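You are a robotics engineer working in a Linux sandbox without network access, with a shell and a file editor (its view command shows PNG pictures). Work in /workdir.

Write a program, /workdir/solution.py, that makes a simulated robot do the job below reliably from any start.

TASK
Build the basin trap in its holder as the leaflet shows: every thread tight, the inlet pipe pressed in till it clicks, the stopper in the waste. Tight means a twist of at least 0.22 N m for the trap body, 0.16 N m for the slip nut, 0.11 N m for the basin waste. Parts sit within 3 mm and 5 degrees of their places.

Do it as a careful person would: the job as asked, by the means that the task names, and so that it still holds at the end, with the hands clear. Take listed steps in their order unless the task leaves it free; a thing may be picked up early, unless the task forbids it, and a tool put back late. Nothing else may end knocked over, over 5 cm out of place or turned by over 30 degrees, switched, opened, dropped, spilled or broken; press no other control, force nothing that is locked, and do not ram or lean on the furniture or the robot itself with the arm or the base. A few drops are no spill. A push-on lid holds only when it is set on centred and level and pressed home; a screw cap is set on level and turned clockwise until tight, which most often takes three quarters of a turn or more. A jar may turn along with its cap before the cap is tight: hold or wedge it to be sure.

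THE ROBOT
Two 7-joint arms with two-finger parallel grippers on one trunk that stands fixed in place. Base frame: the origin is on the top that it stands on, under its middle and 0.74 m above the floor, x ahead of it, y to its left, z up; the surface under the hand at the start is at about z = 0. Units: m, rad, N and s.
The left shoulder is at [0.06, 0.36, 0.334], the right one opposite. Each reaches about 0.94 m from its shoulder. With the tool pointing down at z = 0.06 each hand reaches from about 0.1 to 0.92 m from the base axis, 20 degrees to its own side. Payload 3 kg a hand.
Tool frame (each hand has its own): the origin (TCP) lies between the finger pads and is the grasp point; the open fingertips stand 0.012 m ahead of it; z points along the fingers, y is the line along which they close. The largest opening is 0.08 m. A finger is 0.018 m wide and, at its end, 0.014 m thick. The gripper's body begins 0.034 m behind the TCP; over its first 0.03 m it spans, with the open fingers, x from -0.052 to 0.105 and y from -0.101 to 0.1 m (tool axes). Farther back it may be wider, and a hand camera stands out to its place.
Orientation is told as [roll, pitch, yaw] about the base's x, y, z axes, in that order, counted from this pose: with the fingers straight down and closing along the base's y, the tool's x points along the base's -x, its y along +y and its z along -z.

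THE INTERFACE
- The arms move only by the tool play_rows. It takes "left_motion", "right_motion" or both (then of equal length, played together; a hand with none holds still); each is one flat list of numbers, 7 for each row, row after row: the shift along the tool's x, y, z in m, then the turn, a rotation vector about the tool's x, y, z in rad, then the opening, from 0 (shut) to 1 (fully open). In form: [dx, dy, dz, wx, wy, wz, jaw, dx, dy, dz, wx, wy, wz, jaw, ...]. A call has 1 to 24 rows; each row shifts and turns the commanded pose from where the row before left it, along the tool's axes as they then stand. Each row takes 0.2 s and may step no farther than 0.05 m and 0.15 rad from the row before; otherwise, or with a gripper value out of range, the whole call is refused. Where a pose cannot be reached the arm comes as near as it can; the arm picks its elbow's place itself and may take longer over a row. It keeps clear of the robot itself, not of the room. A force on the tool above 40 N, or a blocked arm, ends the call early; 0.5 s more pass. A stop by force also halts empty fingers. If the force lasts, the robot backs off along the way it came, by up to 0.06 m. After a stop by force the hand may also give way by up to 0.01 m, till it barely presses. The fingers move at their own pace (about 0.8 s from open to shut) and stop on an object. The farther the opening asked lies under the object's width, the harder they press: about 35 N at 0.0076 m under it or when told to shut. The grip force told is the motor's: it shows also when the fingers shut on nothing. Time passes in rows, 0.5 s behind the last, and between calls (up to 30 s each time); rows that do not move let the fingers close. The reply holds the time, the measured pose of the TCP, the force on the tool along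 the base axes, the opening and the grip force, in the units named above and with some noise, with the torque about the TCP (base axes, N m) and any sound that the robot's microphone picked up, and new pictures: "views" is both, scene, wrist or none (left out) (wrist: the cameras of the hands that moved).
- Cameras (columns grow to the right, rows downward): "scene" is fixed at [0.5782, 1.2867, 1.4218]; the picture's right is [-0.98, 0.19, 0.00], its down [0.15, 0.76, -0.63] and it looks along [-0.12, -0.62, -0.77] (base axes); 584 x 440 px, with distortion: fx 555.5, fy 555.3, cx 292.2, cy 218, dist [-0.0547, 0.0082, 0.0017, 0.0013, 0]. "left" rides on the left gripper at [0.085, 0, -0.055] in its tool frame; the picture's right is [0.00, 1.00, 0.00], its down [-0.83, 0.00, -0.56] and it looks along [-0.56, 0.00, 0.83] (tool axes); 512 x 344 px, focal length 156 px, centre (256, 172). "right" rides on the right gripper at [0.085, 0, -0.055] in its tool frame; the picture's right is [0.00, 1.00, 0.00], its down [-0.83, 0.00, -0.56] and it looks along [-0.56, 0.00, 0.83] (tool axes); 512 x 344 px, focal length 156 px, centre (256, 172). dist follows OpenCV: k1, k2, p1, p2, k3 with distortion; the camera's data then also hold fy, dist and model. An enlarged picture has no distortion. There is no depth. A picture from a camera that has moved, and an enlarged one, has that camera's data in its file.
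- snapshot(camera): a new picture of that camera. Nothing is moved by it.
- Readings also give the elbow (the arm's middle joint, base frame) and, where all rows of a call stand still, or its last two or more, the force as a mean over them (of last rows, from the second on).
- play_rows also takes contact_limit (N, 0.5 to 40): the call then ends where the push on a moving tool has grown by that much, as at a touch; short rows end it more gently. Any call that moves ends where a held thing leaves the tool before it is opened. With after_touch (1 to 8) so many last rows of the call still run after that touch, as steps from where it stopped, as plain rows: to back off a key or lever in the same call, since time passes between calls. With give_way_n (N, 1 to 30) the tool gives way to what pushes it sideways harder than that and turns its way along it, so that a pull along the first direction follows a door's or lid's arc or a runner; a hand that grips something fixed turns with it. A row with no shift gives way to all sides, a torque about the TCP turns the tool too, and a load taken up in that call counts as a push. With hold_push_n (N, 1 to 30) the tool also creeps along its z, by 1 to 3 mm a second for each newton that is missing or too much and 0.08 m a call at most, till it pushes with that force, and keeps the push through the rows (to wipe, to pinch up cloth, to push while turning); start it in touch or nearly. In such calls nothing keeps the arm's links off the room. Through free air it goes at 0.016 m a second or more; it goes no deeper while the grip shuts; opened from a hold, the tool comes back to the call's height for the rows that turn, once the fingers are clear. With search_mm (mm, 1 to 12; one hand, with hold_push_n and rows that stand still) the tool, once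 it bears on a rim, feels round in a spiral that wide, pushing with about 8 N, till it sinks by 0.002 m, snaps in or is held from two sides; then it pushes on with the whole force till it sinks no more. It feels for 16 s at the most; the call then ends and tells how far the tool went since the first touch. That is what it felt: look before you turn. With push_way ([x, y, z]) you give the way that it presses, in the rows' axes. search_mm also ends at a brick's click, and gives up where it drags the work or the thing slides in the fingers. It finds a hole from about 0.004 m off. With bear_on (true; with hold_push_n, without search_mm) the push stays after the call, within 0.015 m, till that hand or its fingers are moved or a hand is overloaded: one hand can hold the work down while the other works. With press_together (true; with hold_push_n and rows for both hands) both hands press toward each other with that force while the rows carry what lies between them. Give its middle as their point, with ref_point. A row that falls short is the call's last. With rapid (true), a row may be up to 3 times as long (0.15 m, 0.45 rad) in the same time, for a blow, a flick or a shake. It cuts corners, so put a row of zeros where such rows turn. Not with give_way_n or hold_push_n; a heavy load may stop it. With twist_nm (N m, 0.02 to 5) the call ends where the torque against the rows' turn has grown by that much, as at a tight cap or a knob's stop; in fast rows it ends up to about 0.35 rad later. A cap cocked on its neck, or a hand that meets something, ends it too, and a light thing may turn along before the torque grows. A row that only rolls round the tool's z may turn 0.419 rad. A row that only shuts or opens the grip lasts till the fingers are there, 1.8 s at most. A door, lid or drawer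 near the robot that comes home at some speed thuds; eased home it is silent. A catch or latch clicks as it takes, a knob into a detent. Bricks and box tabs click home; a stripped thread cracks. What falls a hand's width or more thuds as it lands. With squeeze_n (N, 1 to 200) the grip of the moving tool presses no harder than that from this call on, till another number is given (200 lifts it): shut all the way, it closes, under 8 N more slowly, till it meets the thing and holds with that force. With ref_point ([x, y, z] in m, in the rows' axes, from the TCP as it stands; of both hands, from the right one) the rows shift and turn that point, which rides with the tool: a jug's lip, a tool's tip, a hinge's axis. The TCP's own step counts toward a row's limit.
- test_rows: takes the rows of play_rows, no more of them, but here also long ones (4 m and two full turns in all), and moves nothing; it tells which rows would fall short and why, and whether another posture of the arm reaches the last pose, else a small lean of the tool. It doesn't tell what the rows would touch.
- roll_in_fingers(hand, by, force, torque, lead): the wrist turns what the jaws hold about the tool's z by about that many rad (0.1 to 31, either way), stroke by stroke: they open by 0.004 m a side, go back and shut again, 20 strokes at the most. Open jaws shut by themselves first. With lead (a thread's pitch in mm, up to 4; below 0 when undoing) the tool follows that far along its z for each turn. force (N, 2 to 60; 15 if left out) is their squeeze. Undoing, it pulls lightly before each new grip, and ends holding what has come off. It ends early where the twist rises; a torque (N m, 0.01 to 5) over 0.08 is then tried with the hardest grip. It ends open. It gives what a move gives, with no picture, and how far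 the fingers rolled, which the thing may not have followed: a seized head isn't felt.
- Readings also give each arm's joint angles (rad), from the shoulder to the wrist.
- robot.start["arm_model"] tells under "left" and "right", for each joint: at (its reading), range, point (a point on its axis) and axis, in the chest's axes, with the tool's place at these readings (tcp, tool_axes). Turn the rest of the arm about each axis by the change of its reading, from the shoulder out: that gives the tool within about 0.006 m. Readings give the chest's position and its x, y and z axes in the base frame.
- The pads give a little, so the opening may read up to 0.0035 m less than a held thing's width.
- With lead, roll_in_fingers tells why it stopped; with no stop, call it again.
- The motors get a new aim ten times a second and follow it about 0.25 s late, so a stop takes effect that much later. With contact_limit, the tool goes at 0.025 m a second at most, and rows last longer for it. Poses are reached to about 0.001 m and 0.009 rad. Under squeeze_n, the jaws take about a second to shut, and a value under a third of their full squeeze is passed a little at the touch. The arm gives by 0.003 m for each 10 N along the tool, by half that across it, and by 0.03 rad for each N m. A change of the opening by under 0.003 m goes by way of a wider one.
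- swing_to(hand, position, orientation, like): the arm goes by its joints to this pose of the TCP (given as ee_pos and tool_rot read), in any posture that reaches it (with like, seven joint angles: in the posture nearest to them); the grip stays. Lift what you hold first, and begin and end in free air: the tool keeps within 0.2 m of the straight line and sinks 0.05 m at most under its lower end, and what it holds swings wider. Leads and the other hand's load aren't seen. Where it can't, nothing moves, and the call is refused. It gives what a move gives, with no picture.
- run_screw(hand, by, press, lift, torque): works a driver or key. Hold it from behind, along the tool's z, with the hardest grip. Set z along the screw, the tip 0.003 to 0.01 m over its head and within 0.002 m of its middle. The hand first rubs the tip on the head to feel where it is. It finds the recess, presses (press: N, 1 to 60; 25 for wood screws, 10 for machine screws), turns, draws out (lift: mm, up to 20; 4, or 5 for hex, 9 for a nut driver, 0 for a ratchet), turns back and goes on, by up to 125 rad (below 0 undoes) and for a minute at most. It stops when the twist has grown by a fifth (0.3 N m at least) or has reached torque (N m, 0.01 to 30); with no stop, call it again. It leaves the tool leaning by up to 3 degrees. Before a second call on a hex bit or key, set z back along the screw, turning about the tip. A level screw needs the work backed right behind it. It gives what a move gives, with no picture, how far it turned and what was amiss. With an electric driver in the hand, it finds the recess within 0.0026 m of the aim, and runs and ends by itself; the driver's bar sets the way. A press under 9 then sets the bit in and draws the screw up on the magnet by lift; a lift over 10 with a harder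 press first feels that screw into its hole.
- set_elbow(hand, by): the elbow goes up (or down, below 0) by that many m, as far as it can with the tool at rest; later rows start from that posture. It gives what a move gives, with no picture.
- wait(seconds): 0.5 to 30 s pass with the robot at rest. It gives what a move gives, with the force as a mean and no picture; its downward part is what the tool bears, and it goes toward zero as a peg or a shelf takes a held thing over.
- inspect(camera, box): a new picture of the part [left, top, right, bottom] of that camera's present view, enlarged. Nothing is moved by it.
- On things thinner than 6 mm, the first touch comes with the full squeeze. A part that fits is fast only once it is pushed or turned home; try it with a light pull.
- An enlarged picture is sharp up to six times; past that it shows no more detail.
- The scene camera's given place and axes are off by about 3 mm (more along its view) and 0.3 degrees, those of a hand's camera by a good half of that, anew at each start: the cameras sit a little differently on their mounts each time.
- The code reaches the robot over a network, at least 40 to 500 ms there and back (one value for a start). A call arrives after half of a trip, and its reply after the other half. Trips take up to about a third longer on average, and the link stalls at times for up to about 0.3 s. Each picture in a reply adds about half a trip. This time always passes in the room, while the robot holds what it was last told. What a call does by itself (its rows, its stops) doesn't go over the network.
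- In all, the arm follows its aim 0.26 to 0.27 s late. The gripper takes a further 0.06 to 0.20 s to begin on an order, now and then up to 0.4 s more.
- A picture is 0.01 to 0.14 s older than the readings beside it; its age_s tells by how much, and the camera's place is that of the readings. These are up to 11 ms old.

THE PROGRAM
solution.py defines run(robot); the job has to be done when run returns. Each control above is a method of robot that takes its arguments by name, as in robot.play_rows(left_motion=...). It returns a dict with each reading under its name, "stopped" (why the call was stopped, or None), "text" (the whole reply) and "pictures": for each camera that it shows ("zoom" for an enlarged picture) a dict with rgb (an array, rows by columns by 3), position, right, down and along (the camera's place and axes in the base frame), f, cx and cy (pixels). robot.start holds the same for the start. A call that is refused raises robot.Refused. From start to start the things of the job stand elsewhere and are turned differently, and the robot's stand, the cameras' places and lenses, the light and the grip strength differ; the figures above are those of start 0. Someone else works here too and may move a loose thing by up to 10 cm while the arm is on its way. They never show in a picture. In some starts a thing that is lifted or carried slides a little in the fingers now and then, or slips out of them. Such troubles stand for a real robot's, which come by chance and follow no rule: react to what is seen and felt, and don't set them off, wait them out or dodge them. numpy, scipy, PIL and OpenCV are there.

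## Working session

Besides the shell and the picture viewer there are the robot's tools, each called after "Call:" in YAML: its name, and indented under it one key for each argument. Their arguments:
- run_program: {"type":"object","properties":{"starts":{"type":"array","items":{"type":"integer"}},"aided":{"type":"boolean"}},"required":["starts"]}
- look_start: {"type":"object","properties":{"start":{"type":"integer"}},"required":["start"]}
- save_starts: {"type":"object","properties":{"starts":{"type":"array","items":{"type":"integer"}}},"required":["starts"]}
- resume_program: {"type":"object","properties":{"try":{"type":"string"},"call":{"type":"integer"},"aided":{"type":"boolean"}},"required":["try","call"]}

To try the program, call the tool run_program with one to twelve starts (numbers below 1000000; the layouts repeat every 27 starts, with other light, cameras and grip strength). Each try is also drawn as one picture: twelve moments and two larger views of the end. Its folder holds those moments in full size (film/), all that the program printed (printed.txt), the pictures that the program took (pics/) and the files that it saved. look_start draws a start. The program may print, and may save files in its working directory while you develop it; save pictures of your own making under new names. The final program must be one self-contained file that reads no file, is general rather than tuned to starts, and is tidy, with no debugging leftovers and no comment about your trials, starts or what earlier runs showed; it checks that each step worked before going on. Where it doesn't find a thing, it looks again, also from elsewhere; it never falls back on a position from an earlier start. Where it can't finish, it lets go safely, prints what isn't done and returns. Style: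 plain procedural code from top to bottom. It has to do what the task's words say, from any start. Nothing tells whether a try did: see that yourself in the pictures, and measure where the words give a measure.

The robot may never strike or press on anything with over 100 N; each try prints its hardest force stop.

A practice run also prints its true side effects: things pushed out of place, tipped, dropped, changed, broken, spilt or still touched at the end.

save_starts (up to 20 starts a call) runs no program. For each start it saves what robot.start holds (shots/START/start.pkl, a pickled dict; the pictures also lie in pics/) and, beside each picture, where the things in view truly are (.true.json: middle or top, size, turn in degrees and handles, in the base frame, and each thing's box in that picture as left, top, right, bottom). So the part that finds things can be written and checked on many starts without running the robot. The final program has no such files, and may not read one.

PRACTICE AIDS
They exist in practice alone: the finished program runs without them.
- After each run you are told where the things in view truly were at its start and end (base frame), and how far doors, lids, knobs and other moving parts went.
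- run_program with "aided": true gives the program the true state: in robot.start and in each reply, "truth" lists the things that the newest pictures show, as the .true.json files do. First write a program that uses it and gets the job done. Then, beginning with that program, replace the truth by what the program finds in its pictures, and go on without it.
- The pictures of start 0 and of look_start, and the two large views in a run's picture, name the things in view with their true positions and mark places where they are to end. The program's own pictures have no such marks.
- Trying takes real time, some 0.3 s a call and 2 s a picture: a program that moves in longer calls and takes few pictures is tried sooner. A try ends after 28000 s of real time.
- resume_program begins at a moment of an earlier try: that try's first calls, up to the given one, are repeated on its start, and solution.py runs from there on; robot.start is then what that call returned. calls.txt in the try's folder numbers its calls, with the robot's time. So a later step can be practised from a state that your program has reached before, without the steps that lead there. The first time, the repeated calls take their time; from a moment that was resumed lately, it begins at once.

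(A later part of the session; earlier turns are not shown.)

```bash
cd /workdir && cat src/40_see.py src/45_fit.py
```

```text
# ---------------------------------------------------------------- pictures

def view_of(hand, picture):
    """A picture with its camera's data and the places of the arms when it was taken."""
    return dict(hand=hand, place=np.array(picture['position']), rgb=np.array(picture['rgb'], np.float32),
                axes=np.array([picture['right'], picture['down'], picture['along']]).T, f=picture['f'],
                middle=np.array([picture['cx'], picture['cy']]) - 0.5, readings=S['now'])


def camera(view, error=None):
    """The true place and axes of a view's camera, given how it sits on its mount."""
    error = S['mount error'][view['hand']] if error is None else error
    return view['place'] + view['axes'] @ error[:3], view['axes'] @ turned(error[3:])


def project(view, points, error=None):
    place, axes = camera(view, error)
    local = (points - place) @ axes
    return local[..., :2] / np.maximum(local[..., 2:], 1e-3) * view['f'] + view['middle']


def in_picture(view, pixels, border=1):
    return ((pixels > border) & (pixels < np.array(view['rgb'].shape[1::-1]) - 1 - border)).all(-1)


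def sample(image, pixels):
    """The image's values at rows of places between pixels; zero outside."""
    flat = np.asarray(pixels, np.float32).reshape(-1, 2)
    padded = np.resize(flat, (len(flat) // 1024 + 1, 1024, 2))
    values = cv2.remap(image, padded, None, cv2.INTER_LINEAR).reshape(-1, *image.shape[2:])
    return values[:len(flat)].reshape(pixels.shape[:-1] + image.shape[2:])


def present_view(hand):
    """The wide view that the hand's camera has now, without a picture."""
    (tcp, axes), view = pose(hand), S['lens'][hand]
    return dict(view, place=tcp + axes @ view['place'], axes=axes @ view['axes'])


def snapshot(hand):
    return view_of(hand, call('snapshot', camera=hand)['pictures'][hand])


def enlarge(hand, box):
    return view_of(hand, call('inspect', camera=hand, box=[int(v) for v in box])['pictures']['zoom'])


def close_up(hand, points):
    """An enlarged picture that shows all of the points."""
    view = present_view(hand)
    pixels, size = project(view, points), np.array(view['rgb'].shape[1::-1])
    half = size * np.clip((np.ptp(pixels, axis=0) / size).max(), 1 / 6, 1) / 2
    middle = np.clip((pixels.min(0) + pixels.max(0)) / 2, half, size - half)
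    return enlarge(hand, [*(middle - half), *(middle + half)])


def cage(name, foot, axes, margin):
    """Points that enclose a part with a margin."""
    around = heading(np.linspace(0, 2 * np.pi, 12, endpoint=False)) * (PARTS[name]['radius'] + margin)
    return foot + np.vstack([around, around + PARTS[name]['height'] * UP]) @ axes.T


def hidden_by_robot(view, points, swell=0.004):
    """Which of the points lie behind the robot's arms, feet or mast as the view's camera sees them."""
    eye, readings = camera(view)[0], view['readings']
    balls = [robot_balls(hand, readings[hand + '_joint angles'], readings[hand + '_opening']) for hand in HANDS]
    middles = np.vstack([STAND_BALLS[:, :3]] + [ball[0][0] for ball in balls]) - eye
    radii = np.concatenate([STAND_BALLS[:, 3]] + [ball[1] for ball in balls]) + swell
    keep = np.linalg.norm(middles, axis=1) > radii + 0.01
    rays = points - eye
    length = np.linalg.norm(rays, axis=1, keepdims=True)
    along = rays / length @ middles[keep].T
    nearest = np.clip(along, 0, length)
    return ((middles[keep] ** 2).sum(1) - 2 * nearest * along + nearest ** 2 < radii[keep] ** 2).any(1)


def ramp(value, low, high):
    return np.clip((value - low) / (high - low), 0, 1).astype(np.float32)


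def colour_classes(rgb):
    """How much each pixel looks like each kind of thing, in a picture balanced on the table's colour."""
    total = rgb.sum(-1) + 12
    red, green, blue = np.moveaxis(rgb, -1, 0)
    blueness, greenness, light = (blue - red) / total, (2 * green - red - blue) / total, total / 234
    plain = ramp(np.abs(greenness), 0.14, 0.08)
    table = ramp(blueness, 0.10, 0.16) * plain * ramp(light, 0.22, 0.36)
    groove = light / cv2.morphologyEx(light, cv2.MORPH_CLOSE, np.ones((9, 9)))
    grey = ramp(blueness, 0.16, 0.1) * ramp(blueness, -0.09, -0.04) * plain
    return dict(
        table=table, pale=grey * ramp(light, 0.3, 0.5),
        chrome=np.maximum(1 - table, ramp(light, 1.4, 1.8)) * ramp(blueness, -0.2, -0.12) * plain,
        teal=ramp(greenness, 0.07, 0.14) * ramp(blueness, 0.05, 0.12),
        black=np.maximum(ramp(light, 0.7, 0.5) * grey, ramp(groove, 0.85, 0.6) * plain * ramp(blueness, 0.16, 0.1)),
        red=ramp(greenness, -0.07, -0.16) * ramp(blueness, -0.1, -0.2),
        blue=ramp(blueness, 0.22, 0.28) * ramp(greenness, 0.04, -0.02),
        wood=ramp(blueness, -0.03, -0.08) * ramp(greenness, -0.14, -0.08))


# ---------------------------------------------------------------- measuring by edges

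# The shares of a thing's lines that edges bear out in a fit that is taken, and in one that is beyond doubt.
GOOD_FIT, SURE_FIT = 0.52, 0.65
# The share of a chrome part that does not mirror the table.
CHROME_SHARE = 0.5
# How far a fit may move a part that stands level, and one that may lie in any pose.
STANDING, FALLEN = [0.003, 0.003, 0, 0, 0, 0, 0.007], [0.003, 0.003, 0.002, 0.08, 0.08, 0.1, 0.004]


def edge_field(view, blur=0.0):
    """Products of the picture's slopes, from which follows how sharp an edge is in any direction."""
    if 'field' not in view:
        smooth = cv2.GaussianBlur(np.sqrt(view['rgb'] + 4), (0, 0), 0.9)
        across, down = cv2.Sobel(smooth, -1, 1, 0, ksize=1), cv2.Sobel(smooth, -1, 0, 1, ksize=1)
        view['field'] = np.dstack([(a * b).sum(-1) for a, b in ((across, across), (across, down), (down, down))])
    return cv2.GaussianBlur(view['field'], (0, 0), blur) if blur else view['field']


def sharpness(field, pixels, normals):
    """How much more the picture changes along the normals than across them."""
    xx, xy, yy = np.moveaxis(sample(field, pixels), -1, 0)
    x, y = normals[..., 0], normals[..., 1]
    return np.sqrt(np.maximum((xx - yy) * (x * x - y * y) + 4 * xy * x * y, 0))


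def hidden_by_part(name, points, eye):
    """Which points lie behind a part; the points and the eye are given in the part's frame."""
    part = PARTS[name]
    if 'section' not in part:
        section = cv2.fillPoly(np.zeros((480, 140), np.uint8), [np.int32(np.round(part['outline'] * 4000)) + 1], 1)
        part['section'] = cv2.erode(np.column_stack([section[:, 1], section[:, 1:]]), np.ones((3, 3), np.uint8))
    rays = points[:, None] + np.arange(0.0015, 0.15, 0.0008)[:, None] * unit(eye - points)[:, None]
    hidden = sample(part['section'], np.dstack([np.hypot(rays[..., 0], rays[..., 1]), rays[..., 2]]) * 4000 + 1) > 0
    if name == 'trap body':
        for near, far, radius in OUTLET + [0.0003, -0.0003, -0.0003]:
            hidden |= ((rays[..., 0] > near) & (rays[..., 0] < far)
                       & (np.hypot(rays[..., 1], rays[..., 2] - OUTLET_HEIGHT) < radius))
    return hidden.any(1)


def outlet_lines(eye):
    """Points on the rims and the contour of the trap body's outlet, with their directions."""
    axis, eye = np.eye(3)[0], eye - OUTLET_HEIGHT * UP
    around = np.roll(heading(np.linspace(0, 2 * np.pi, 40, endpoint=False)), 1, -1)
    points = [reach * axis + OUTLET[1, 2] * around for reach in OUTLET[1, :2]]
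    directions = [np.cross(axis, around)] * 2
    for near, far, radius in OUTLET:
        for side in (1, -1):
            angle = np.arctan2(eye[2], eye[1]) + side * np.arccos(min(radius / np.hypot(*eye[1:]), 1))
            points.append(np.linspace(near, far, 8)[1:-1, None] * axis + radius * np.roll(heading(angle), 1))
            directions.append(np.tile(axis, (6, 1)))
    return np.vstack(points) + OUTLET_HEIGHT * UP, np.vstack(directions)


def hex_lines(eye):
    """Points on the lower edges of the cup's hex foot that face the eye, with their directions."""
    outward = np.repeat(heading(np.arange(6) * np.pi / 3), 12, 0)
    along = np.cross(UP, outward)
    points = HEX_FOOT * (outward + np.tile(np.linspace(-0.5, 0.5, 12), 6)[:, None] * along)
    facing = ((eye - points) * outward).sum(1) > 0
    return points[facing], along[facing]


def round_lines(name, eye):
    """Points on the rims and the contour of a turned part, with their directions."""
    outline, around = PARTS[name]['outline'], heading(np.linspace(0, 2 * np.pi, 72, endpoint=False))
    points = [radius * around + height * UP for radius, height in PARTS[name]['rims']]
    directions = [np.cross(UP, around)] * len(points)
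    distance, facing = np.hypot(*eye[:2]), bearing(eye)
    for low, high in zip(outline, outline[1:]):
        if high[1] - low[1] > 0.012 and abs(high[0] - low[0]) < 0.0004 and distance > 1.3 * low[0]:
            wall = np.linspace(low, high, int((high[1] - low[1]) / 0.003))[1:-1]
            for side in (1, -1):
                points.append(wall[:, :1] * heading(facing + side * np.arccos(low[0] / distance)) + wall[:, 1:] * UP)
                directions.append(np.tile(UP, (len(wall), 1)))
    return np.vstack(points), np.vstack(directions)


def holder_lines():
    """Points on the upper edges of the holder's socket and plate, with their directions."""
    corners = heading(np.radians(np.arange(30, 391, 60))) / np.cos(np.pi / 6)
    rings = [corners * apothem + HOLDER_TOP * UP for apothem in HOLDER_HEXAGONS]
    rings.append(np.array([(1, 1, 1), (-1, 1, 1), (-1, -1, 1), (1, -1, 1), (1, 1, 1)]) * HOLDER_PLATE)
    sides = [(a, b) for ring in rings for a, b in zip(ring, ring[1:])]
    return (np.vstack([np.linspace(a, b, 16)[1:-1] for a, b in sides]),
            np.vstack([np.tile(unit(b - a), (14, 1)) for a, b in sides]))


def hidden_by_others(name, points, eye):
    """Which points of a thing lie behind the other parts near it."""
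    hidden = np.zeros(len(points), bool)
    for other, thing in S['things'].items():
        if other != name and len(points) and np.linalg.norm(thing['foot'][:2] - points[0, :2]) < 0.12:
            inward = np.linalg.inv(thing['axes']).T
            hidden |= hidden_by_part(other, (points - thing['foot']) @ inward, (eye - thing['foot']) @ inward)
    return hidden


def seen_lines(view, name, foot, axes, lines=None):
    """The points of a thing's lines that nothing hides in a view, in its own frame, and their normals there."""
    eye = camera(view)[0]
    if name == 'holder':
        local, directions = holder_lines()
    else:
        own_eye = np.linalg.solve(axes, eye - foot)
        local, directions = lines(own_eye) if lines else round_lines(name, own_eye)
        seen = ~hidden_by_part(name, local, own_eye)
        local, directions = local[seen], directions[seen]
    points = foot + local @ axes.T
    pixels = project(view, points)
    seen = in_picture(view, pixels, 3) & ~hidden_by_robot(view, points, 0.0) & ~hidden_by_others(name, points, eye)
    along = unit(project(view, points + 1e-4 * directions @ axes.T) - pixels + 1e-9)
    return local[seen], (along[:, ::-1] * [-1, 1])[seen]


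def seek(views, name, foot, axes, reach):
    """The place within reach along the base axes at which a thing's lines lie best on edges, and how well."""
    lines = [seen_lines(view, name, foot, axes) for view in views]
    step = max(np.linalg.norm(reach) / 16, 0.0005)
    offsets = np.stack(np.meshgrid(*[np.arange(-int(r / step), int(r / step) + 1) * step for r in reach]), -1)
    feet = foot + offsets.reshape(-1, 3)
    scores = np.zeros(len(feet))
    for view, (local, normals) in zip(views, lines):
        blur = 0.3 * step * view['f'] / np.linalg.norm(foot - view['place'])
        pixels = project(view, feet[:, None] + local[::2] @ axes.T)
        scores += np.tanh(sharpness(edge_field(view, blur), pixels, normals[::2]) / 0.5).sum(1)
    return feet[scores.argmax()], scores.max() / max(sum(len(local[::2]) for local, _ in lines), 20)


def nearest_edges(view, pixels, normals, reach):
    """How far along the normals the best near edge lies from each pixel, and how much to trust it."""
    offsets, rows = np.arange(-reach - 0.5, reach + 0.6, 0.5), np.arange(len(pixels))
    sharp = sharpness(edge_field(view, 0.6), pixels[:, None] + offsets[:, None] * normals[:, None], normals[:, None])
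    peaks = (sharp[:, 1:-1] >= sharp[:, 2:]) & (sharp[:, 1:-1] >= sharp[:, :-2])
    best = np.argmax(peaks * sharp[:, 1:-1] * np.exp(-0.5 * (offsets[1:-1] / reach) ** 2), 1)
    window = np.clip(best[:, None] + 1 + np.arange(-4, 5), 0, len(offsets) - 1)
    top = sharp[rows, best + 1]
    mass = np.maximum(sharp[rows[:, None], window] - 0.75 * top[:, None], 0) + 1e-9
    return (mass * offsets[window]).sum(1) / mass.sum(1), peaks[rows, best] * ramp(top, 0.08, 0.5)


def fit(views, name, foot, axes, spread, reaches=(6, 4, 3, 3), about=None):
    """Adjust a thing's pose to the views' edges.

    Spread tells how far to trust, in this order: its place and its turn (in the frame given as about, else at its
    foot along the base axes), its width, and the place and the turn of the camera on its mount.
    Gives the foot, the axes, the mount's error and the share of the thing's lines that edges bear out.
    """
    error, spread = S['mount error'][views[0]['hand']], np.pad(spread, (0, 13 - len(spread)))
    free, change = np.eye(13)[spread > 0], np.zeros(13)
    origin, frame = about or (foot, np.eye(3))

    def posed(change):
        turn = turned(frame @ change[3:6])
        return origin + frame @ change[:3] + turn @ (foot - origin), turn @ axes

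    def pixels(change, view, local):
        place, turn = posed(change)
        return project(view, place + (local + change[6] * local * [1, 1, 0]) @ turn.T, error + change[7:])

    for reach in reaches:
        slopes, offsets, trust = [], [], []
        for view in views:
            local, normals = seen_lines(view, name, *posed(change))
            here = pixels(change, view, local)
            offset, weight = nearest_edges(view, here, normals, reach)
            slopes.append([((pixels(change + 1e-6 * one, view, local) - here) * normals).sum(1) / 1e-6 for one in free])
            offsets.append(offset)
            trust.append(weight)
        slopes, offsets, trust = np.hstack(slopes).T, np.hstack(offsets), np.hstack(trust)
        move, stiffness = np.zeros(len(free)), (free @ spread) ** -2.0
        for _ in range(6):
            weight = trust / (1 + ((offsets - slopes @ move) / (reach / 4)) ** 2) / 9
            move = np.linalg.solve(slopes.T @ (slopes * weight[:, None]) + np.diag(stiffness),
                                   slopes.T @ (weight * offsets) - stiffness * (free @ change))
        change = change + move @ free
    borne_out = (np.sqrt(trust) * (np.abs(offsets - slopes @ move) < 1.5)).sum() / max(len(trust), 40)
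    return *posed(change), error + change[7:], borne_out


def wide_reaches(view, foot, distance):
    """The reaches in pixels for a fit that may be off by a distance."""
    wide = max(distance * view['f'] / np.linalg.norm(foot - view['place']), 4)
    return wide, (wide + 4) / 2, 4, 3, 3


def likely_guesses(view, name, guesses, reach, weigh=lambda foot, axes: 1):
    """The few most promising of these guesses of a part's foot and axes, each moved within reach."""
    sought = [(*seek([view], name, *guess, reach), guess[1]) for guess in guesses]
    sought.sort(key=lambda one: -one[1] * weigh(one[0], one[2]))
    return [(foot, axes) for foot, _, axes in sought[:8]]


def fit_or_seek(view, name, guesses, reach, spread, about=None, tilt_cost=0.0):
    """Fit a part from the first of the guesses; if that is poor, a clearly better fit from any of them wins."""
    def merit(one):
        return one[3] - tilt_cost * np.linalg.norm(one[1][:, 2] - guesses[0][1][:, 2])

    first = fit([view], name, *guesses[0], spread, wide_reaches(view, guesses[0][0], 0.0015), about)
    if first[3] > SURE_FIT:
        return first
    other = max((fit([view], name, *guess, spread, about=about)
                 for guess in likely_guesses(view, name, guesses, reach)), key=merit)
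    return other if merit(other) > merit(first) + 0.12 else first


def likeness(view, name):
    """How much each pixel of a view has a part's colour."""
    classes = colour_classes(cv2.GaussianBlur(view['rgb'], (0, 0), 1) * S['balance'][view['hand']])
    return classes[PARTS[name]['colour']] * (1 - classes['wood'])


def surfaces(name, foot, axes):
    """A part's surfaces as grids of points; the second of the trap body's is its outlet."""
    around = heading(YAWS)
    grids = [[radius * around + height * UP for radius, height in PARTS[name]['outline']]]
    if name == 'trap body':
        grids.append([np.roll(radius * around + reach * UP, 1, -1) + OUTLET_HEIGHT * UP
                      for *ends, radius in OUTLET for reach in ends])
    return [foot + np.array(grid) @ axes.T for grid in grids]


def outside_by(view, grids, place):
    """How far each pixel lies outside of what the surfaces cover, in metres at a place's distance; below 0 inside."""
    mask = np.zeros(view['rgb'].shape[:2], np.uint8)
    for grid in grids:
        pixels = np.int32(np.round(project(view, grid)))
        if (np.abs(pixels) < 5000).all():
            corners = [np.roll(pixels, step, (0, 1)) for step in ((0, 0), (0, 1), (1, 1), (1, 0))]
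            for facet in np.stack(corners, 2).reshape(-1, 4, 2):
                cv2.fillConvexPoly(mask, facet, 1)
    pixels = cv2.distanceTransform(1 - mask, cv2.DIST_L2, 3) - cv2.distanceTransform(mask, cv2.DIST_L2, 3)
    return pixels * np.linalg.norm(place - view['place']) / view['f']


def clear_of_others(view, name, place):
    """Which pixels show no other known thing that could be taken for a part near this place."""
    grids = [grid for other, thing in S['things'].items() if other != name
             for grid in surfaces(other, thing['foot'], thing['axes'])]
    if PARTS[name]['colour'] in ('pale', 'chrome'):
        plate = np.array([(1, 1, 0), (-1, 1, 0), (-1, -1, 0), (1, -1, 0)]) * HOLDER_PLATE
        socket = heading(np.radians(np.arange(30, 360, 60))) * HOLDER_HEXAGONS[1] / np.cos(np.pi / 6)
        grids += [np.array([placed(ring, S['holder'][None])[0] for ring in (rim, rim + top * UP, 0 * rim + top * UP)])
                  for rim, top in ((plate, HOLDER_PLATE[2]), (socket, HOLDER_TOP))]
    return outside_by(view, grids, place) > 0.003


def fit_fallen(view, name, middle, reach, known=()):
    """Fit a part that lies near a place in any pose, on the table or on the holder or the board there.

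    The best fit, from known poses or any other, is that whose lines lie on edges and whose colour ends at its outline.
    """
    part = PARTS[name]
    under = max([top for thing, (x, y, radius, top) in obstacles() if thing in ('holder', 'board')
                 and np.hypot(middle[0] - x, middle[1] - y) < radius + part['radius']] + [0])
    poses = [(0, 0)] + [(np.pi, 0)] * (name not in SEALS)
    poses += [(tilt, yaw) for tilt in part['lying'] for yaw in YAWS]
    poses += [(0.25, yaw) for yaw in YAWS[::3] if under]
    guesses = []
    for tilt, yaw in poses:
        axes = turned(yaw * UP) @ turned([0, tilt, 0])
        foot = middle - axes[:, 2] * part['height'] / 2
        guesses.append((np.append(foot[:2], foot_height(name, axes) + under / 2), axes))
    colour, clear = likeness(view, name), clear_of_others(view, name, middle)

    def contrast(foot, axes):
        distance = outside_by(view, surfaces(name, foot, axes)[:1], middle)
        inside, outside = ((colour * clear)[band].sum() / max(clear[band].sum(), 0.3 * band.sum(), 1)
                           for band in (np.abs(distance - side) < 0.002 for side in (-0.0028, 0.0028)))
        return np.clip((inside - outside) / (CHROME_SHARE if part['colour'] == 'chrome' else 1), 0.01, 1)

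    fits = [fit([view], name, *guess, FALLEN, wide_reaches(view, middle, 0.0035))
            for guess in [*known, *likely_guesses(view, name, guesses, (reach, reach, under / 2), contrast)]]
    return max([(foot, axes, np.sqrt(quality * contrast(foot, axes))) for foot, axes, _, quality in fits],
               key=lambda one: one[2])


def best_turn(views, name, lines, reach):
    """Turn a part about its own axis, within reach, to where the lines lie best on edges; gives how well they do."""
    thing, scores = S['things'][name], []
    turns = np.arange(-reach, reach, np.radians(1 if reach < 1 else 3))
    fields = [edge_field(view, 1.5) for view in views]
    for turn in turns:
        axes, total, count = thing['axes'] @ turned(turn * UP), 0, 15
        for view, field in zip(views, fields):
            local, normals = seen_lines(view, name, thing['foot'], axes, lines)
            total += np.tanh(sharpness(field, project(view, thing['foot'] + local @ axes.T), normals) / 0.5).sum()
            count += len(local)
        scores.append(total / count)
    offsets = wrap(turns - turns[np.argmax(scores)], 2 * reach)
    weight = np.maximum(np.array(scores) - 0.8 * max(scores), 1e-9) * (np.abs(offsets) < 0.15)
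    thing['axes'] = thing['axes'] @ turned((turns[np.argmax(scores)] + weight @ offsets / weight.sum()) * UP)
    return max(scores)


def best_ring(view, name, colour, poses):
    """Of poses of a ring, each as its foot, the bearing of its high side and its tilt, the one most in its colour."""
    outline, around = PARTS[name]['outline'], heading(np.linspace(0, 2 * np.pi, 30, endpoint=False))
    inset = outline.mean(0) + 0.6 * (outline - outline.mean(0))
    feet, angles, tilts = (np.array(values) for values in zip(*poses))
    axes = turned(tilts[:, None] * np.cross(heading(angles), UP))
    local = np.vstack([radius * around + height * UP for radius, height in inset])
    points = feet[:, None] + local @ axes.swapaxes(1, 2)
    values, matches = sample(colour, project(view, points)), []
    for index in np.argsort(-values.sum(1))[:60]:
        seen = ~hidden_by_others(name, points[index], camera(view)[0])
        matches.append((values[index, seen].sum() / max(seen.sum(), 20), index))
    return max(matches)[0], poses[max(matches)[1]]
```

```bash
cd /workdir && cat src/47_find.py src/50_plan.py
```

```text
# ---------------------------------------------------------------- finding things on the table

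MAP_CORNER, MAP_STEP, MAP_SIZE = np.array([-0.15, -0.6]), 0.0015, (800, 1000)


def map_points(every):
    x, y = np.meshgrid(np.arange(0, MAP_SIZE[0], every), np.arange(0, MAP_SIZE[1], every))
    return np.dstack([np.dstack([x, y]) * MAP_STEP + MAP_CORNER, 0 * x])


def table_map(views):
    """Views from one place, the widest first, laid out on the table's plane."""
    points, eye = map_points(1), camera(views[0])[0]
    rgb, seen = np.zeros(points.shape, np.float32), np.zeros(points.shape[:2], bool)
    for view in views:
        pixels = project(view, points)
        inside = in_picture(view, pixels)
        rgb[inside], seen = sample(view['rgb'], pixels[inside]), seen | inside
    coarse = map_points(4)
    hidden = hidden_by_robot(views[0], coarse.reshape(-1, 3)).reshape(coarse.shape[:2])
    seen &= cv2.resize(hidden.astype(np.float32), MAP_SIZE) < 0.5
    seen &= np.linalg.norm(points[..., :2] - eye[:2], axis=-1) < 2.2 * eye[2]
    near = rgb[seen & (np.linalg.norm(points[..., :2] - [0.3, 0.1], axis=-1) < 0.5)][::7]
    blueness = (near[:, 2] - near[:, 0]) / (near.sum(1) + 12)
    table = np.median(near[blueness >= np.percentile(blueness, 85) - 0.06], axis=0)
    balance = S['balance'].setdefault(views[0]['hand'], np.float32(TABLE_COLOUR / table))
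    return dict(colour_classes(cv2.GaussianBlur(rgb, (0, 0), 0.6) * balance), eye=eye, seen=np.float32(seen),
                views=views)


def on_map(chart, layer, points):
    """A layer's values where the camera sees these points in space."""
    eye = chart['eye']
    scale = eye[2] / np.maximum(eye[2] - points[..., 2:], 1e-3)
    return sample(chart[layer], (eye[:2] + (points[..., :2] - eye[:2]) * scale - MAP_CORNER) / MAP_STEP)


def mask_solids(chart):
    """Mark as unseen what lies behind the leaflet or the trap, or beyond the table."""
    coarse, eye = map_points(4), chart['eye']
    hidden = np.zeros(coarse.shape[:2], bool)
    for height in np.arange(0, min(LEAFLET_HEIGHT, eye[2]), 0.01):
        points = coarse + (eye - coarse) * height / eye[2]
        if 'leaflet' in S['solids']:
            planes = S['solids']['leaflet']
            hidden |= (points @ planes[:, :3].T - planes[:, 3]).max(-1) < 0.003
        if S['built'] and height < trap_top():
            hidden |= np.linalg.norm(points[..., :2] - S['holder'][:2], axis=-1) < 0.031
    if S['table'] is not None:
        hidden |= (coarse @ S['table'][:, :3].T - S['table'][:, 3]).max(-1) > 0
    chart['seen'] *= cv2.resize(hidden.astype(np.float32), MAP_SIZE) < 0.5


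def placed(local, poses):
    """Points of a thing in the base frame, for rows of its x, y and yaw."""
    along = heading(poses[:, 2:3])
    return (poses[:, None] * [1, 1, 0] + local[:, :1] * along + local[:, 1:2] * np.cross(UP, along)
            + local[:, 2:] * UP)


def find_flat_thing(charts, colour, inside, outside, filling, yaws, coarse):
    """The x, y and yaw at which points inside a border have the colour and points outside it the table's."""
    def score(poses, spread):
        total = weight = filled = room = 0
        for chart in charts:
            inner, outer = placed(inside(spread), poses), placed(outside(spread), poses)
            seen = on_map(chart, 'seen', inner) * on_map(chart, 'seen', outer)
            total = total + (seen * on_map(chart, colour, inner) * on_map(chart, 'table', outer)).sum(1)
            weight = weight + seen.sum(1)
            middle = placed(filling, poses)
            seen = on_map(chart, 'seen', middle)
            filled, room = filled + (seen * on_map(chart, colour, middle)).sum(1), room + seen.sum(1)
        return total / (weight + 0.2 * len(inside(spread))) * filled / (room + 1)

    spots = map_points(int(coarse / MAP_STEP)).reshape(-1, 3)
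    spots = spots[np.max([on_map(chart, 'seen', spots) * on_map(chart, colour, spots) for chart in charts], 0) > 0.3]
    spots = spots[np.linalg.norm(spots, axis=1) < 0.85]
    if not len(spots):
        return np.zeros(3), 0.0
    scores = np.array([score(spots + yaw * UP, coarse) for yaw in yaws])
    turn, spot = np.unravel_index(scores.argmax(), scores.shape)
    best, steps = spots[spot] + yaws[turn] * UP, np.array([coarse, coarse, yaws[1] - yaws[0]])
    grid = np.mgrid[-4:5, -4:5, -4:5].reshape(3, -1).T / 4
    for share in (1.5, 0.7, 0.3):
        poses = best + grid * steps * share
        scores = score(poses, max(0.004, coarse * share / 3))
        top = scores > 0.98 * scores.max()
        best = poses[top].mean(0) if top.any() else best
    return best, scores.max()


def find_slab(charts, colour, size):
    """The place of a rectangular slab."""
    side = np.linspace(-0.8, 0.8, 6)
    border = np.array([(s, e) for e in (-1, 1) for s in side] + [(e, s) for e in (-1, 1) for s in side])
    outward = np.pad(np.trunc(border), ((0, 0), (0, 1)))
    border = np.column_stack([border * size[:2], np.full(len(border), size[2] / 2)])
    return find_flat_thing(charts, colour, lambda spread: border - spread * outward,
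                           lambda spread: border + (spread + 0.003) * outward, border * [0.5, 0.6, 2],
                           np.radians(np.arange(0, 180, 7.5)), 0.009)


def find_leaflet(charts):
    """The leaflet's faces as planes; its pose is that of the middle of its foot, with y to the back."""
    half, slope = LEAFLET_WIDTH / 2, unit(np.array([0, LEAFLET_LEAN, LEAFLET_HEIGHT]))
    across, rise = np.eye(3)[0], np.linspace(0.01, 0.16, 5)
    border = np.array([x * across for x in np.linspace(-0.9, 0.9, 10) * half]
                      + [e * half * across + r * slope for e in (-1, 1) for r in rise])
    inward = np.array([slope] * 10 + [across] * 5 + [-across] * 5)
    outward = np.array([[0, -1, 0]] * 10 + [-across] * 5 + [across] * 5)
    filling = np.array([x * half * across + r * slope for x in (-.8, -.3, .3, .8) for r in (0.04, 0.12, 0.2)])
    shifted = np.array([0, -0.02, 0])
    place, score = find_flat_thing(charts, 'pale', lambda spread: border + spread * inward + shifted,
                                   lambda spread: border + spread * outward + shifted, filling + shifted,
                                   np.radians(np.arange(0, 360, 7.5)), 0.024)
    x = heading(place[2])
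    y, foot = np.cross(UP, x), placed(shifted[None], place[None])[0, 0]
    front = slope[1] * UP - slope[2] * y
    return np.array([[*x, x @ foot + half], [*-x, half - x @ foot], [*y, y @ foot + LEAFLET_DEPTH],
                     [*UP, LEAFLET_HEIGHT], [*front, front @ foot]]), score


def find_table(charts):
    """The table's edges as outward normals and distances, the far one first; they are square with the holder."""
    across = heading(S['holder'][2] + np.pi / 2)
    away = across * np.sign(across @ S['solids']['leaflet'][2, :3])
    sides = heading(bearing(away) + np.arange(4) * np.pi / 2)
    points = map_points(4)
    table = np.max([on_map(chart, 'seen', points) * on_map(chart, 'table', points) for chart in charts], 0) > 0.8
    table = cv2.morphologyEx(table.astype(np.uint8), cv2.MORPH_OPEN, np.ones((5, 5))) > 0
    return np.column_stack([sides, np.percentile(points[table] @ sides.T, 99.8, axis=0)])


def outline_score(chart, name, feet):
    """How well an upright part with its foot at these places matches its colour's outline, and how much is seen."""
    part, eye, corners = PARTS[name], chart['eye'], PARTS[name]['hull']
    around = heading(np.linspace(0, 2 * np.pi, 20, endpoint=False))[:, :2]
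    scale = eye[2] / (eye[2] - feet[:, 2:] - corners[:, 1])
    reach = ((feet[:, :2] - eye[:2]) @ around.T)[..., None] + corners[:, 0]
    outermost = (reach * scale[:, None]).argmax(-1)
    scale = np.take_along_axis(scale, outermost, 1)[..., None]
    border = eye[:2] + (feet[:, None, :2] - eye[:2] + corners[outermost, :1] * around) * scale

    def layer(kind, outward):
        return sample(chart[kind], (border + outward * around - MAP_CORNER) / MAP_STEP)

    seen = layer('seen', 0.003) * layer('seen', -0.003)
    match = layer(part['colour'], -0.0022) * (1 - layer(part['colour'], 0.003))
    return (seen * match).mean(1), seen.mean(1)


def rest_height(name, places):
    """How high the foot of a part lies at these places: seals rest on the ribs of their board."""
    if name not in SEALS or S['board'] is None:
        return np.zeros(len(places))
    along = heading(S['board'][2])[:2]
    local = (places[:, :2] - S['board'][:2]) @ np.array([along, [-along[1], along[0]]]).T
    return np.where((np.abs(local) < BOARD[:2]).all(1), RIB_TOP, 0.0)


def stands_level(name):
    """Whether a part stands upright on the table, or a seal on its rib."""
    thing = S['things'][name]
    return thing['axes'][2, 2] > 0.997 and abs(thing['foot'][2] - rest_height(name, thing['foot'][None])[0]) < 0.004


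def outline_candidates(charts, name, count=4):
    """The few places where a part's outline fits best."""
    part, feet = PARTS[name], map_points(2)
    near = np.zeros(feet.shape[:2], np.float32)
    for chart in charts:
        size = int(2 * part['radius'] / MAP_STEP) | 1
        chart['near'] = cv2.blur(chart[part['colour']] * chart['seen'], (size, size))
        near = np.maximum(near, on_map(chart, 'near', feet + part['height'] / 2 * UP))
    likely = (near > (0.08 if name in SEALS else 0.25)) & (np.linalg.norm(feet, axis=-1) < 0.95)
    if not likely.any():
        return []
    feet[likely, 2] = rest_height(name, feet[likely])
    match, weight = np.zeros_like(near), np.zeros_like(near)
    for chart in charts:
        one = np.zeros_like(near)
        one[likely], seen = outline_score(chart, name, feet[likely])
        match += (one + cv2.dilate(one, np.ones((3, 3)))) / 2
        weight[likely] += seen
    score, found = match * likely / np.maximum(weight + 0.1, 0.8), []
    while len(found) < count and score.max() > 0.15:
        best = np.unravel_index(score.argmax(), score.shape)
        found.append((feet[best].copy(), float(score[best])))
        score[np.linalg.norm(feet[..., :2] - feet[best][:2], axis=-1) < 0.03] = 0
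    return found


def stray_patches(chart, name):
    """The middles of the few largest patches of a part's colour that no known thing accounts for."""
    part, points, eye, view = PARTS[name], map_points(2).reshape(-1, 3), chart['eye'], chart['views'][0]
    colour = on_map(chart, part['colour'], points) * (1 - on_map(chart, 'wood', points))
    points = points[colour * on_map(chart, 'seen', points) > 0.4]
    points = points[sample(np.float32(clear_of_others(view, name, eye * [1, 1, 0])), project(view, points)) > 0.9]
    size, patches = np.hypot(part['radius'], part['height'] / 2) + 0.008, []
    while len(patches) < 4 and len(points) > 8:
        near = np.linalg.norm(points[::len(points) // 500 + 1, None] - points, axis=-1) < size
        middle = points[near[near.sum(1).argmax()]].mean(0)
        patches.append(middle + (eye - middle) * min(part['radius'], part['height'] / 2) / eye[2])
        points = points[np.linalg.norm(points - middle, axis=1) > size]
    return patches


def sharpest_views(charts, point):
    """Of each chart that sees a point, the view that shows it best."""
    return [max(chart['views'], key=lambda view: (in_picture(view, project(view, point), 30), view['f']))
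            for chart in charts if on_map(chart, 'seen', point) > 0.5]


def find_parts(charts, names):
    """Give each of these parts the free place at which its outline and its edges fit best, if there is one."""
    found = []
    for name in names:
        for foot, score in outline_candidates(charts, name):
            views, fits = sharpest_views(charts, foot + PARTS[name]['height'] / 2 * UP), []
            for view in views:
                near = seek([view], name, foot, np.eye(3), (0.008, 0.008, 0))[0]
                fits.append(fit([view], name, near, np.eye(3), [0.003, 0.003], (3, 3)))
            if fits:
                found.append((score + np.mean([one[3] for one in fits]), name, max(fits, key=lambda one: one[3])[0],
                              views))
    for score, name, foot, views in sorted(found, key=lambda one: -one[0]):
        taken = any(np.linalg.norm(thing['foot'][:2] - foot[:2]) < 0.03 for thing in S['things'].values())
        if score > 1.0 and name not in S['things'] and not taken:
            S['things'][name] = dict(foot=foot, axes=np.eye(3))
            if name == 'trap body':
                best_turn(views, name, outlet_lines, np.pi)


# ---------------------------------------------------------------- planning

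def obstacles():
    """Upright cylinders that stand for the things on the table: name, then x, y, radius and top."""
    found = []
    if S['holder'] is not None:
        found += [('holder', (*S['holder'][:2], 0.078, 0.012)), ('holder', (*S['holder'][:2], 0.04, HOLDER_TOP))]
    if S['board'] is not None:
        along = heading(S['board'][2])[:2]
        found += [('board', (*(S['board'][:2] + s * along), 0.048, RIB_TOP)) for s in np.linspace(-0.08, 0.08, 5)]
    for name, thing in S['things'].items():
        if name != S['held']:
            part, axis = PARTS[name], thing['axes'][:, 2]
            middle, lean = thing['foot'] + axis * part['height'] / 2, np.hypot(*axis[:2])
            top = middle[2] + abs(axis[2]) * part['height'] / 2 + lean * part['radius']
            found.append((name, (*middle[:2], np.hypot(part['radius'], lean * part['height'] / 2), top)))
            if name == 'trap body':
                outlet = thing['foot'] + thing['axes'] @ [0.038, 0, OUTLET_HEIGHT]
                found.append(('outlet', (*outlet[:2], 0.026, outlet[2] + OUTLET[1, 2])))
    return found


def trap_top():
    return max([HOLDER_TOP] + [S['things'][name]['foot'][2] + PARTS[name]['height'] for name in S['built']])


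def free_spots(near):
    """Some places on the table before the robot that have room all round, the best first."""
    spots, best = map_points(10).reshape(-1, 3), []
    posts = [cylinder[:3] for _, cylinder in obstacles()] + [(x, y, 0.15) for x, y, _ in [*SHOULDERS, 0 * UP]]
    room = np.min([np.hypot(spots[:, 0] - x, spots[:, 1] - y) - radius for x, y, radius in posts]
                  + [(spots @ planes[:, :3].T - planes[:, 3]).max(1) - 0.08 for planes in S['solids'].values()]
                  + [(S['table'][:, 3] - spots @ S['table'][:, :3].T).min(1), spots[:, 0] - 0.1,
                     0.78 - np.linalg.norm(spots, axis=1)], 0)
    order = np.argsort(np.linalg.norm(spots - near, axis=1) + 6 * np.maximum(0.11 - room, 0))
    for spot in spots[order[room[order] > 0.06]]:
        if len(best) < 10 and all(np.linalg.norm(spot - other) > 0.055 for other in best):
            best.append(spot)
    return best


def plan_column(hand, low, rise, axes, opening, skip=(), way=UP, tries=6):
    """The ways, best first, in which a tool with any of these axes can draw back from its low place."""
    index, q = postures(hand, low, axes, tries)
    if not len(q):
        return []
    low, way = (np.broadcast_to(vectors, (len(axes), 3))[index] for vectors in (low, way))
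    axes, track, gap, good = axes[index], [], np.ones(len(q)), np.ones(len(q), bool)
    for distance in np.linspace(0, rise, int(rise / 0.03) + 2):
        q, done = inverse(hand, low + distance * way, axes, q, rounds=8)
        track.append(q)
        gap, good = np.minimum(gap, clearance(hand, q, opening, skip=skip, alone=True)), good & done
    cost = (np.maximum(awkwardness(hand, track[0]), awkwardness(hand, q)) + 1000 * np.maximum(0.04 - gap, 0) ** 2
            + 0.015 / (np.clip(gap, 0, 0.04) + 0.002))
    return [dict(hand=hand, cost=cost[i], index=index[i], axes=axes[i], way=way[i], track=np.array(track)[:, i],
                 opening=opening) for i in np.argsort(cost) if good[i] and gap[i] > 0]


def cheapest(plans, what):
    if not plans:
        raise Trouble('no arm can reach ' + what)
    return min(plans, key=lambda plan: plan['cost'])


def nearest_plan(plans, what):
    """The best of the plans, counting how far their arms have to swing."""
    return cheapest([dict(plan, cost=plan['cost'] + 0.07 * np.abs(plan['track'][-1] - joints(plan['hand'])).max())
                     for plan in plans], what)


def wide_opening(name):
    """An opening that clears a part where it is gripped."""
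    return 2 * PARTS[name]['radius'] + 0.011 if name in SEALS else min(STEPS[name]['width'] + 0.025, FULL_OPENING)


def finger_depth(axes):
    """How far below the TCP the lowest corner of a fingertip lies."""
    return FINGER_WIDTH / 2 * abs(axes[2, 0]) - FINGERTIP * axes[2, 2]


def above_table(place, axes):
    """Whether the gripper's body clears the table in this pose."""
    return place[2] + (HAND_BALLS[:, :3] @ axes[2] - HAND_BALLS[:, 3]).min() > 0.005


def placing_axes(name, hold, free=False):
    """Tool axes that stand a held part upright, and turned as the holder or the leaflet asks unless free."""
    tilt = np.cross(hold[1][:, 2], -UP)
    size = np.arctan2(np.linalg.norm(tilt), -hold[1][2, 2])
    level = turned(unit(tilt) * size) if size > 0.03 else np.eye(3)
    front, yaws = TOOL_DOWN @ level @ hold[1][:, 0], YAWS
    if name == 'trap cup' and not free:
        yaws = S['holder'][2] + np.arange(6) * np.pi / 3 - bearing(front)
    if name == 'trap body' and not free:
        yaws = np.array([bearing(S['table'][3]) + TURN_TO_TIGHT - bearing(front)])
    return tool_axes(yaws) @ level


def plan_over_trap(hand, name, foot_in_hand, axes):
    """Ways, best first, to lower a held part from above the trap to its place; a thread wants room in the wrist."""
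    rest = np.append(S['holder'][:2], trap_top() if name in SEALS else STEPS[name]['seat'])
    plans = plan_column(hand, rest - axes @ foot_in_hand, trap_top() + (0.03 if name in SEALS else 0.022) - rest[2],
                        axes, wide_opening(name), S['built'] + ['holder', 'outlet'])
    for plan in plans if STEPS[name]['twist'] else []:
        plan['cost'] += 0.15 * (plan['track'][0, 6] - S['arm'][hand]['range'][6].mean()) ** 2
    return sorted(plans, key=lambda plan: plan['cost'])


def plan_set_down(hand):
    """A way to set the held part on a free spot: upright, else so that it tips upright, else lying."""
    name, (foot_in_hand, axes_in_hand) = S['held'], S['hold']
    part, spots = PARTS[name], free_spots(S['things'][name]['foot'] * [1, 1, 0])
    upright, lean = placing_axes(name, S['hold'], free=True), np.arctan2(axes_in_hand[0, 2], -axes_in_hand[2, 2])
    choices = [(share * part['tipping'], gap) for gap in (0, 0.014) for share in (0, 0.3, 0.6, 0.85)]
    for tilt, gap in choices + sorted((lying + more, 0) for lying in part['lying'] for more in (0, 0.25, 0.5)):
        axes = upright @ turned([0, -np.copysign(tilt, lean), 0])
        feet = -part['height'] / 2 * axes @ axes_in_hand[:, 2]
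        feet[:, 2] = foot_height(name, axes[0] @ axes_in_hand) + gap
        if above_table(feet[0] - axes[0] @ foot_in_hand, axes[0]):
            plans = [dict(plan, cost=plan['cost'] + 0.25 * rank, foot=spot + feet[plan['index']], tilt=tilt, gap=gap)
                     for rank, spot in enumerate(spots)
                     for plan in plan_column(hand, spot + feet - axes @ foot_in_hand, 0.07, axes, FULL_OPENING)]
            if plans:
                return nearest_plan(plans, 'the table')
    raise Trouble('there is no room to set the %s down' % name)


def level_grasps(name):
    """Ways to grip a part that stands level: tool axes, the TCP as seen from the part's foot, and a cost."""
    grip, on_rib = STEPS[name]['grip'], S['things'][name]['foot'][2] > RIB_TOP / 2
    choices = [(S['board'][2] + np.add.outer([np.pi / 2, -np.pi / 2], np.multiply(shares, ASLANT[name])).ravel(),
                grip, cost) for shares, cost in (([0, -0.3, 0.3], 0), ([-0.65, 0.65], 1), ([-1, 1], 2)) if on_rib]
    for yaws, grip, cost in choices + [(YAWS, max(grip, FINGERTIP + 0.001), 12 * on_rib)]:
        for lean in LEANS:
            axes = tool_axes(yaws) @ turned([0, lean, 0])
            yield axes, (grip + finger_depth(axes[0]) - FINGERTIP) * UP, cost + 4 * (lean != 0) + 2 * abs(lean)


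def fallen_grasps(name):
    """The same for a part in any pose: the fingers close across its axis, and lean so that they can stand it up.

    Where there is no room for that, they take it askew by its middle.
    """
    foot, axis, part = S['things'][name]['foot'], S['things'][name]['axes'][:, 2], PARTS[name]
    height, width = part['height'], 2 * part['radius']
    grip = np.clip(height - 0.034, 0.006, 0.018) if axis[2] < -0.33 else min(STEPS[name]['grip'], height - 0.004)
    for yaw in bearing(axis) + YAWS[::2]:
        skew = np.arcsin(min(abs(heading(yaw + np.pi / 2) @ axis), 0.999))
        span = min((width + FINGER_WIDTH * np.sin(skew)) / np.cos(skew), width * np.cos(skew) + height * np.sin(skew))
        if skew > 0.1 and (span > FULL_OPENING - 0.007 or name in SEALS):
            continue
        for lean in (0, 0.3, -0.3, -0.5, 0.6, 0.8, 1.0):
            axes = tool_axes(yaw) @ turned([0, lean, 0])
            release = np.arctan2(axis @ axes[:, 0], -axis @ axes[:, 2])
            short = max(release - 1.1, -0.65 - release, 0)
            cost = 4 * short + 10 * (short > 0.85 * part['tipping']) + 0.7 * abs(lean) + abs(release)
            offset = (0 if name in SEALS else grip if skew < 0.1 else height / 2) * axis
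            offset[2] = max(offset[2], finger_depth(axes) + 0.0015 - (0 if name in SEALS else foot[2]))
            yield axes[None], offset, cost + 8 * (skew > 0.1) + 4 * skew
            if name not in SEALS and skew < 0.1:
                yield axes[None], offset + 0.006 * UP, cost + 0.5


def plan_grasp(name):
    """The best hand and way to take a part from where it is.

    A part that has fallen or has to be taken aslant is only set aside, unless it is a seal.
    Otherwise the same hand must also be able to set it on the trap.
    """
    thing, level, plans = S['things'][name], stands_level(name), []
    opening = wide_opening(name) if level or name in SEALS else FULL_OPENING
    for axes, offset, cost in sorted((level_grasps if level else fallen_grasps)(name), key=lambda choice: choice[2]):
        if plans and cost > cheapest(plans, name)['cost']:
            break
        if not above_table(thing['foot'] + offset, axes[0]):
            continue
        aside = name not in SEALS and not (level and axes[0, 2, 2] < -0.999)
        own = [name] + (['board'] if level else ['board', 'holder']) * int(name in SEALS and thing['foot'][2] > 0.005)
        own += ['outlet'] * int(name == 'trap body' and (not aside or abs(thing['axes'][2, 2]) < 0.5))
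        hold = -offset @ axes[0], axes[0].T @ thing['axes']
        for hand in HANDS:
            grasps = plan_column(hand, thing['foot'] + offset, foot_height(name, -thing['axes']) + 0.05 - offset[2],
                                 axes, opening, own, unit(UP - axes[:, :, 2]), 6 if level else 12)
            over = [dict(cost=2, track=np.zeros((0, 7)))]
            if grasps and not aside:
                over = plan_over_trap(hand, name, hold[0], placing_axes(name, hold, free=True))
            for plan in grasps if over else []:
                plan['cost'] += cost + over[0]['cost'] + 0.15 * (hand != S['hand'])
                plan['cost'] += outlet_cost(plan, over) if name == 'trap body' and not aside else 0
                plans.append(dict(plan, offset=offset, aside=aside, level=level,
                                  busy=np.vstack([plan['track'][::-1], over[0]['track']])))
    return cheapest(plans, 'the ' + name)


def outlet_cost(grasp, over):
    """What speaks against a grasp of the trap body: an outlet out of sight, or an awkward turn to set it on."""
    outlet = grasp['axes'].T @ S['things']['trap body']['axes']
    wanted = placing_axes('trap body', (None, outlet))[0]
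    costs = [plan['cost'] for plan in over if plan['axes'][:, 1] @ wanted[:, 1] > 0.99]
    return 2 * (outlet[0, 0] - 0.3) ** 2 + min(costs + [over[0]['cost'] + 5]) - over[0]['cost']


def plan_steadying():
    """A way for one hand to hold the inlet pipe from the side, with one for the other to turn the waste above it."""
    inlet, inward = S['things']['inlet pipe']['foot'], heading(YAWS)
    level = np.stack([np.tile(-UP, (len(YAWS), 1)), np.cross(UP, inward), inward], -1) @ turned([0, 0.07, 0])
    neck = np.append(inlet[:2], STEADY_HEIGHT) - 0.003 * inward
    flange = np.append(inlet[:2], STEPS['basin waste']['seat'] + STEPS['basin waste']['grip'])
    swing = np.outer([-0.5, 0, 0.5], np.eye(7)[6]) * STROKE
    pairs = []
    for hand in HANDS:
        helper = other_hand(hand)
        turns = plan_column(hand, flange, 0.04, tool_axes(YAWS), FULL_OPENING, S['built'])
        for side in plan_column(helper, neck, 0.07, level, 0.06, S['built'], -level[:, :, 2], tries=16)[:40]:
            theirs, radii = robot_balls(helper, side['track'][0], 0.04)
            for turn in [one for one in turns if (one['index'] - side['index']) % (len(YAWS) // 2) == 0][:4]:
                low, high = turn['track'][0] + swing, turn['track'][-1] + swing
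                gaps = np.array([ball_gap(*robot_balls(hand, q, FULL_OPENING), theirs[0], radii).min()
                                 for q in (low, high)]) - [0.012, ARM_GAP + 0.004]
                cost = side['cost'] + awkwardness(hand, low).max() + 1500 * (np.maximum(0.025 - gaps, 0) ** 2).sum()
                pairs += [dict(cost=cost, side=side, turn=turn)] * int(gaps.min() > 0)
    return cheapest(pairs, 'the inlet pipe from the side')


def make_room(hand, busy):
    """Have the other arm wait where it is clear of this hand's arm in the busy postures, and best on its way there."""
    other = other_hand(hand)
    parks = np.array([joints(other)] + [[swing, lift, 0, bend, 0, np.pi - lift - bend, -0.8]
                                        for swing in np.linspace(-2.7, 2.7, 28)
                                        for lift, bend in ((-0.1, 2.15), (-0.5, 2.4), (-0.9, 2.5), (-0.9, 2.2))])
    gap, gap_on_way = (
        ball_gap(*robot_balls(other, parks, FULL_OPENING), middles.reshape(-1, 3), np.tile(radii, len(middles)))
        for middles, radii in (robot_balls(hand, q, FULL_OPENING)
                               for q in (np.vstack([joints(hand), busy]), np.linspace(joints(hand), busy[0], 6))))
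    room = np.array([clearance(other, q, FULL_OPENING, alone=True) for q in np.linspace(parks, parks[0], 6)[:-2]])
    distance = np.abs(parks - parks[0])[:, :6].max(1)
    cost = (200 * (np.maximum(0.08 - np.array([gap, gap_on_way]), 0) ** 2).sum(0)
            + 2000 * np.maximum(0.03 - room[0], 0) ** 2 - 15 * np.minimum(room.min(0), 0)
            + 100 * ((gap < ARM_GAP + 0.004) | (room[0] < 0.002))
            + 0.04 * distance + 0.1 * (distance > 0) + 0.3 * np.maximum(parks[:, 0], 0))
    for best in np.argsort(cost)[:6]:
        if best == 0 or find_way(other, parks[best]):
            return travel(other, parks[best]) if best else None


def go_to_start(plan):
    """Bring a plan's hand to the far end of its way, with the other arm clear of it."""
    make_room(plan['hand'], plan.get('busy', plan['track'][::-1]))
    travel(plan['hand'], plan['track'][-1])
```

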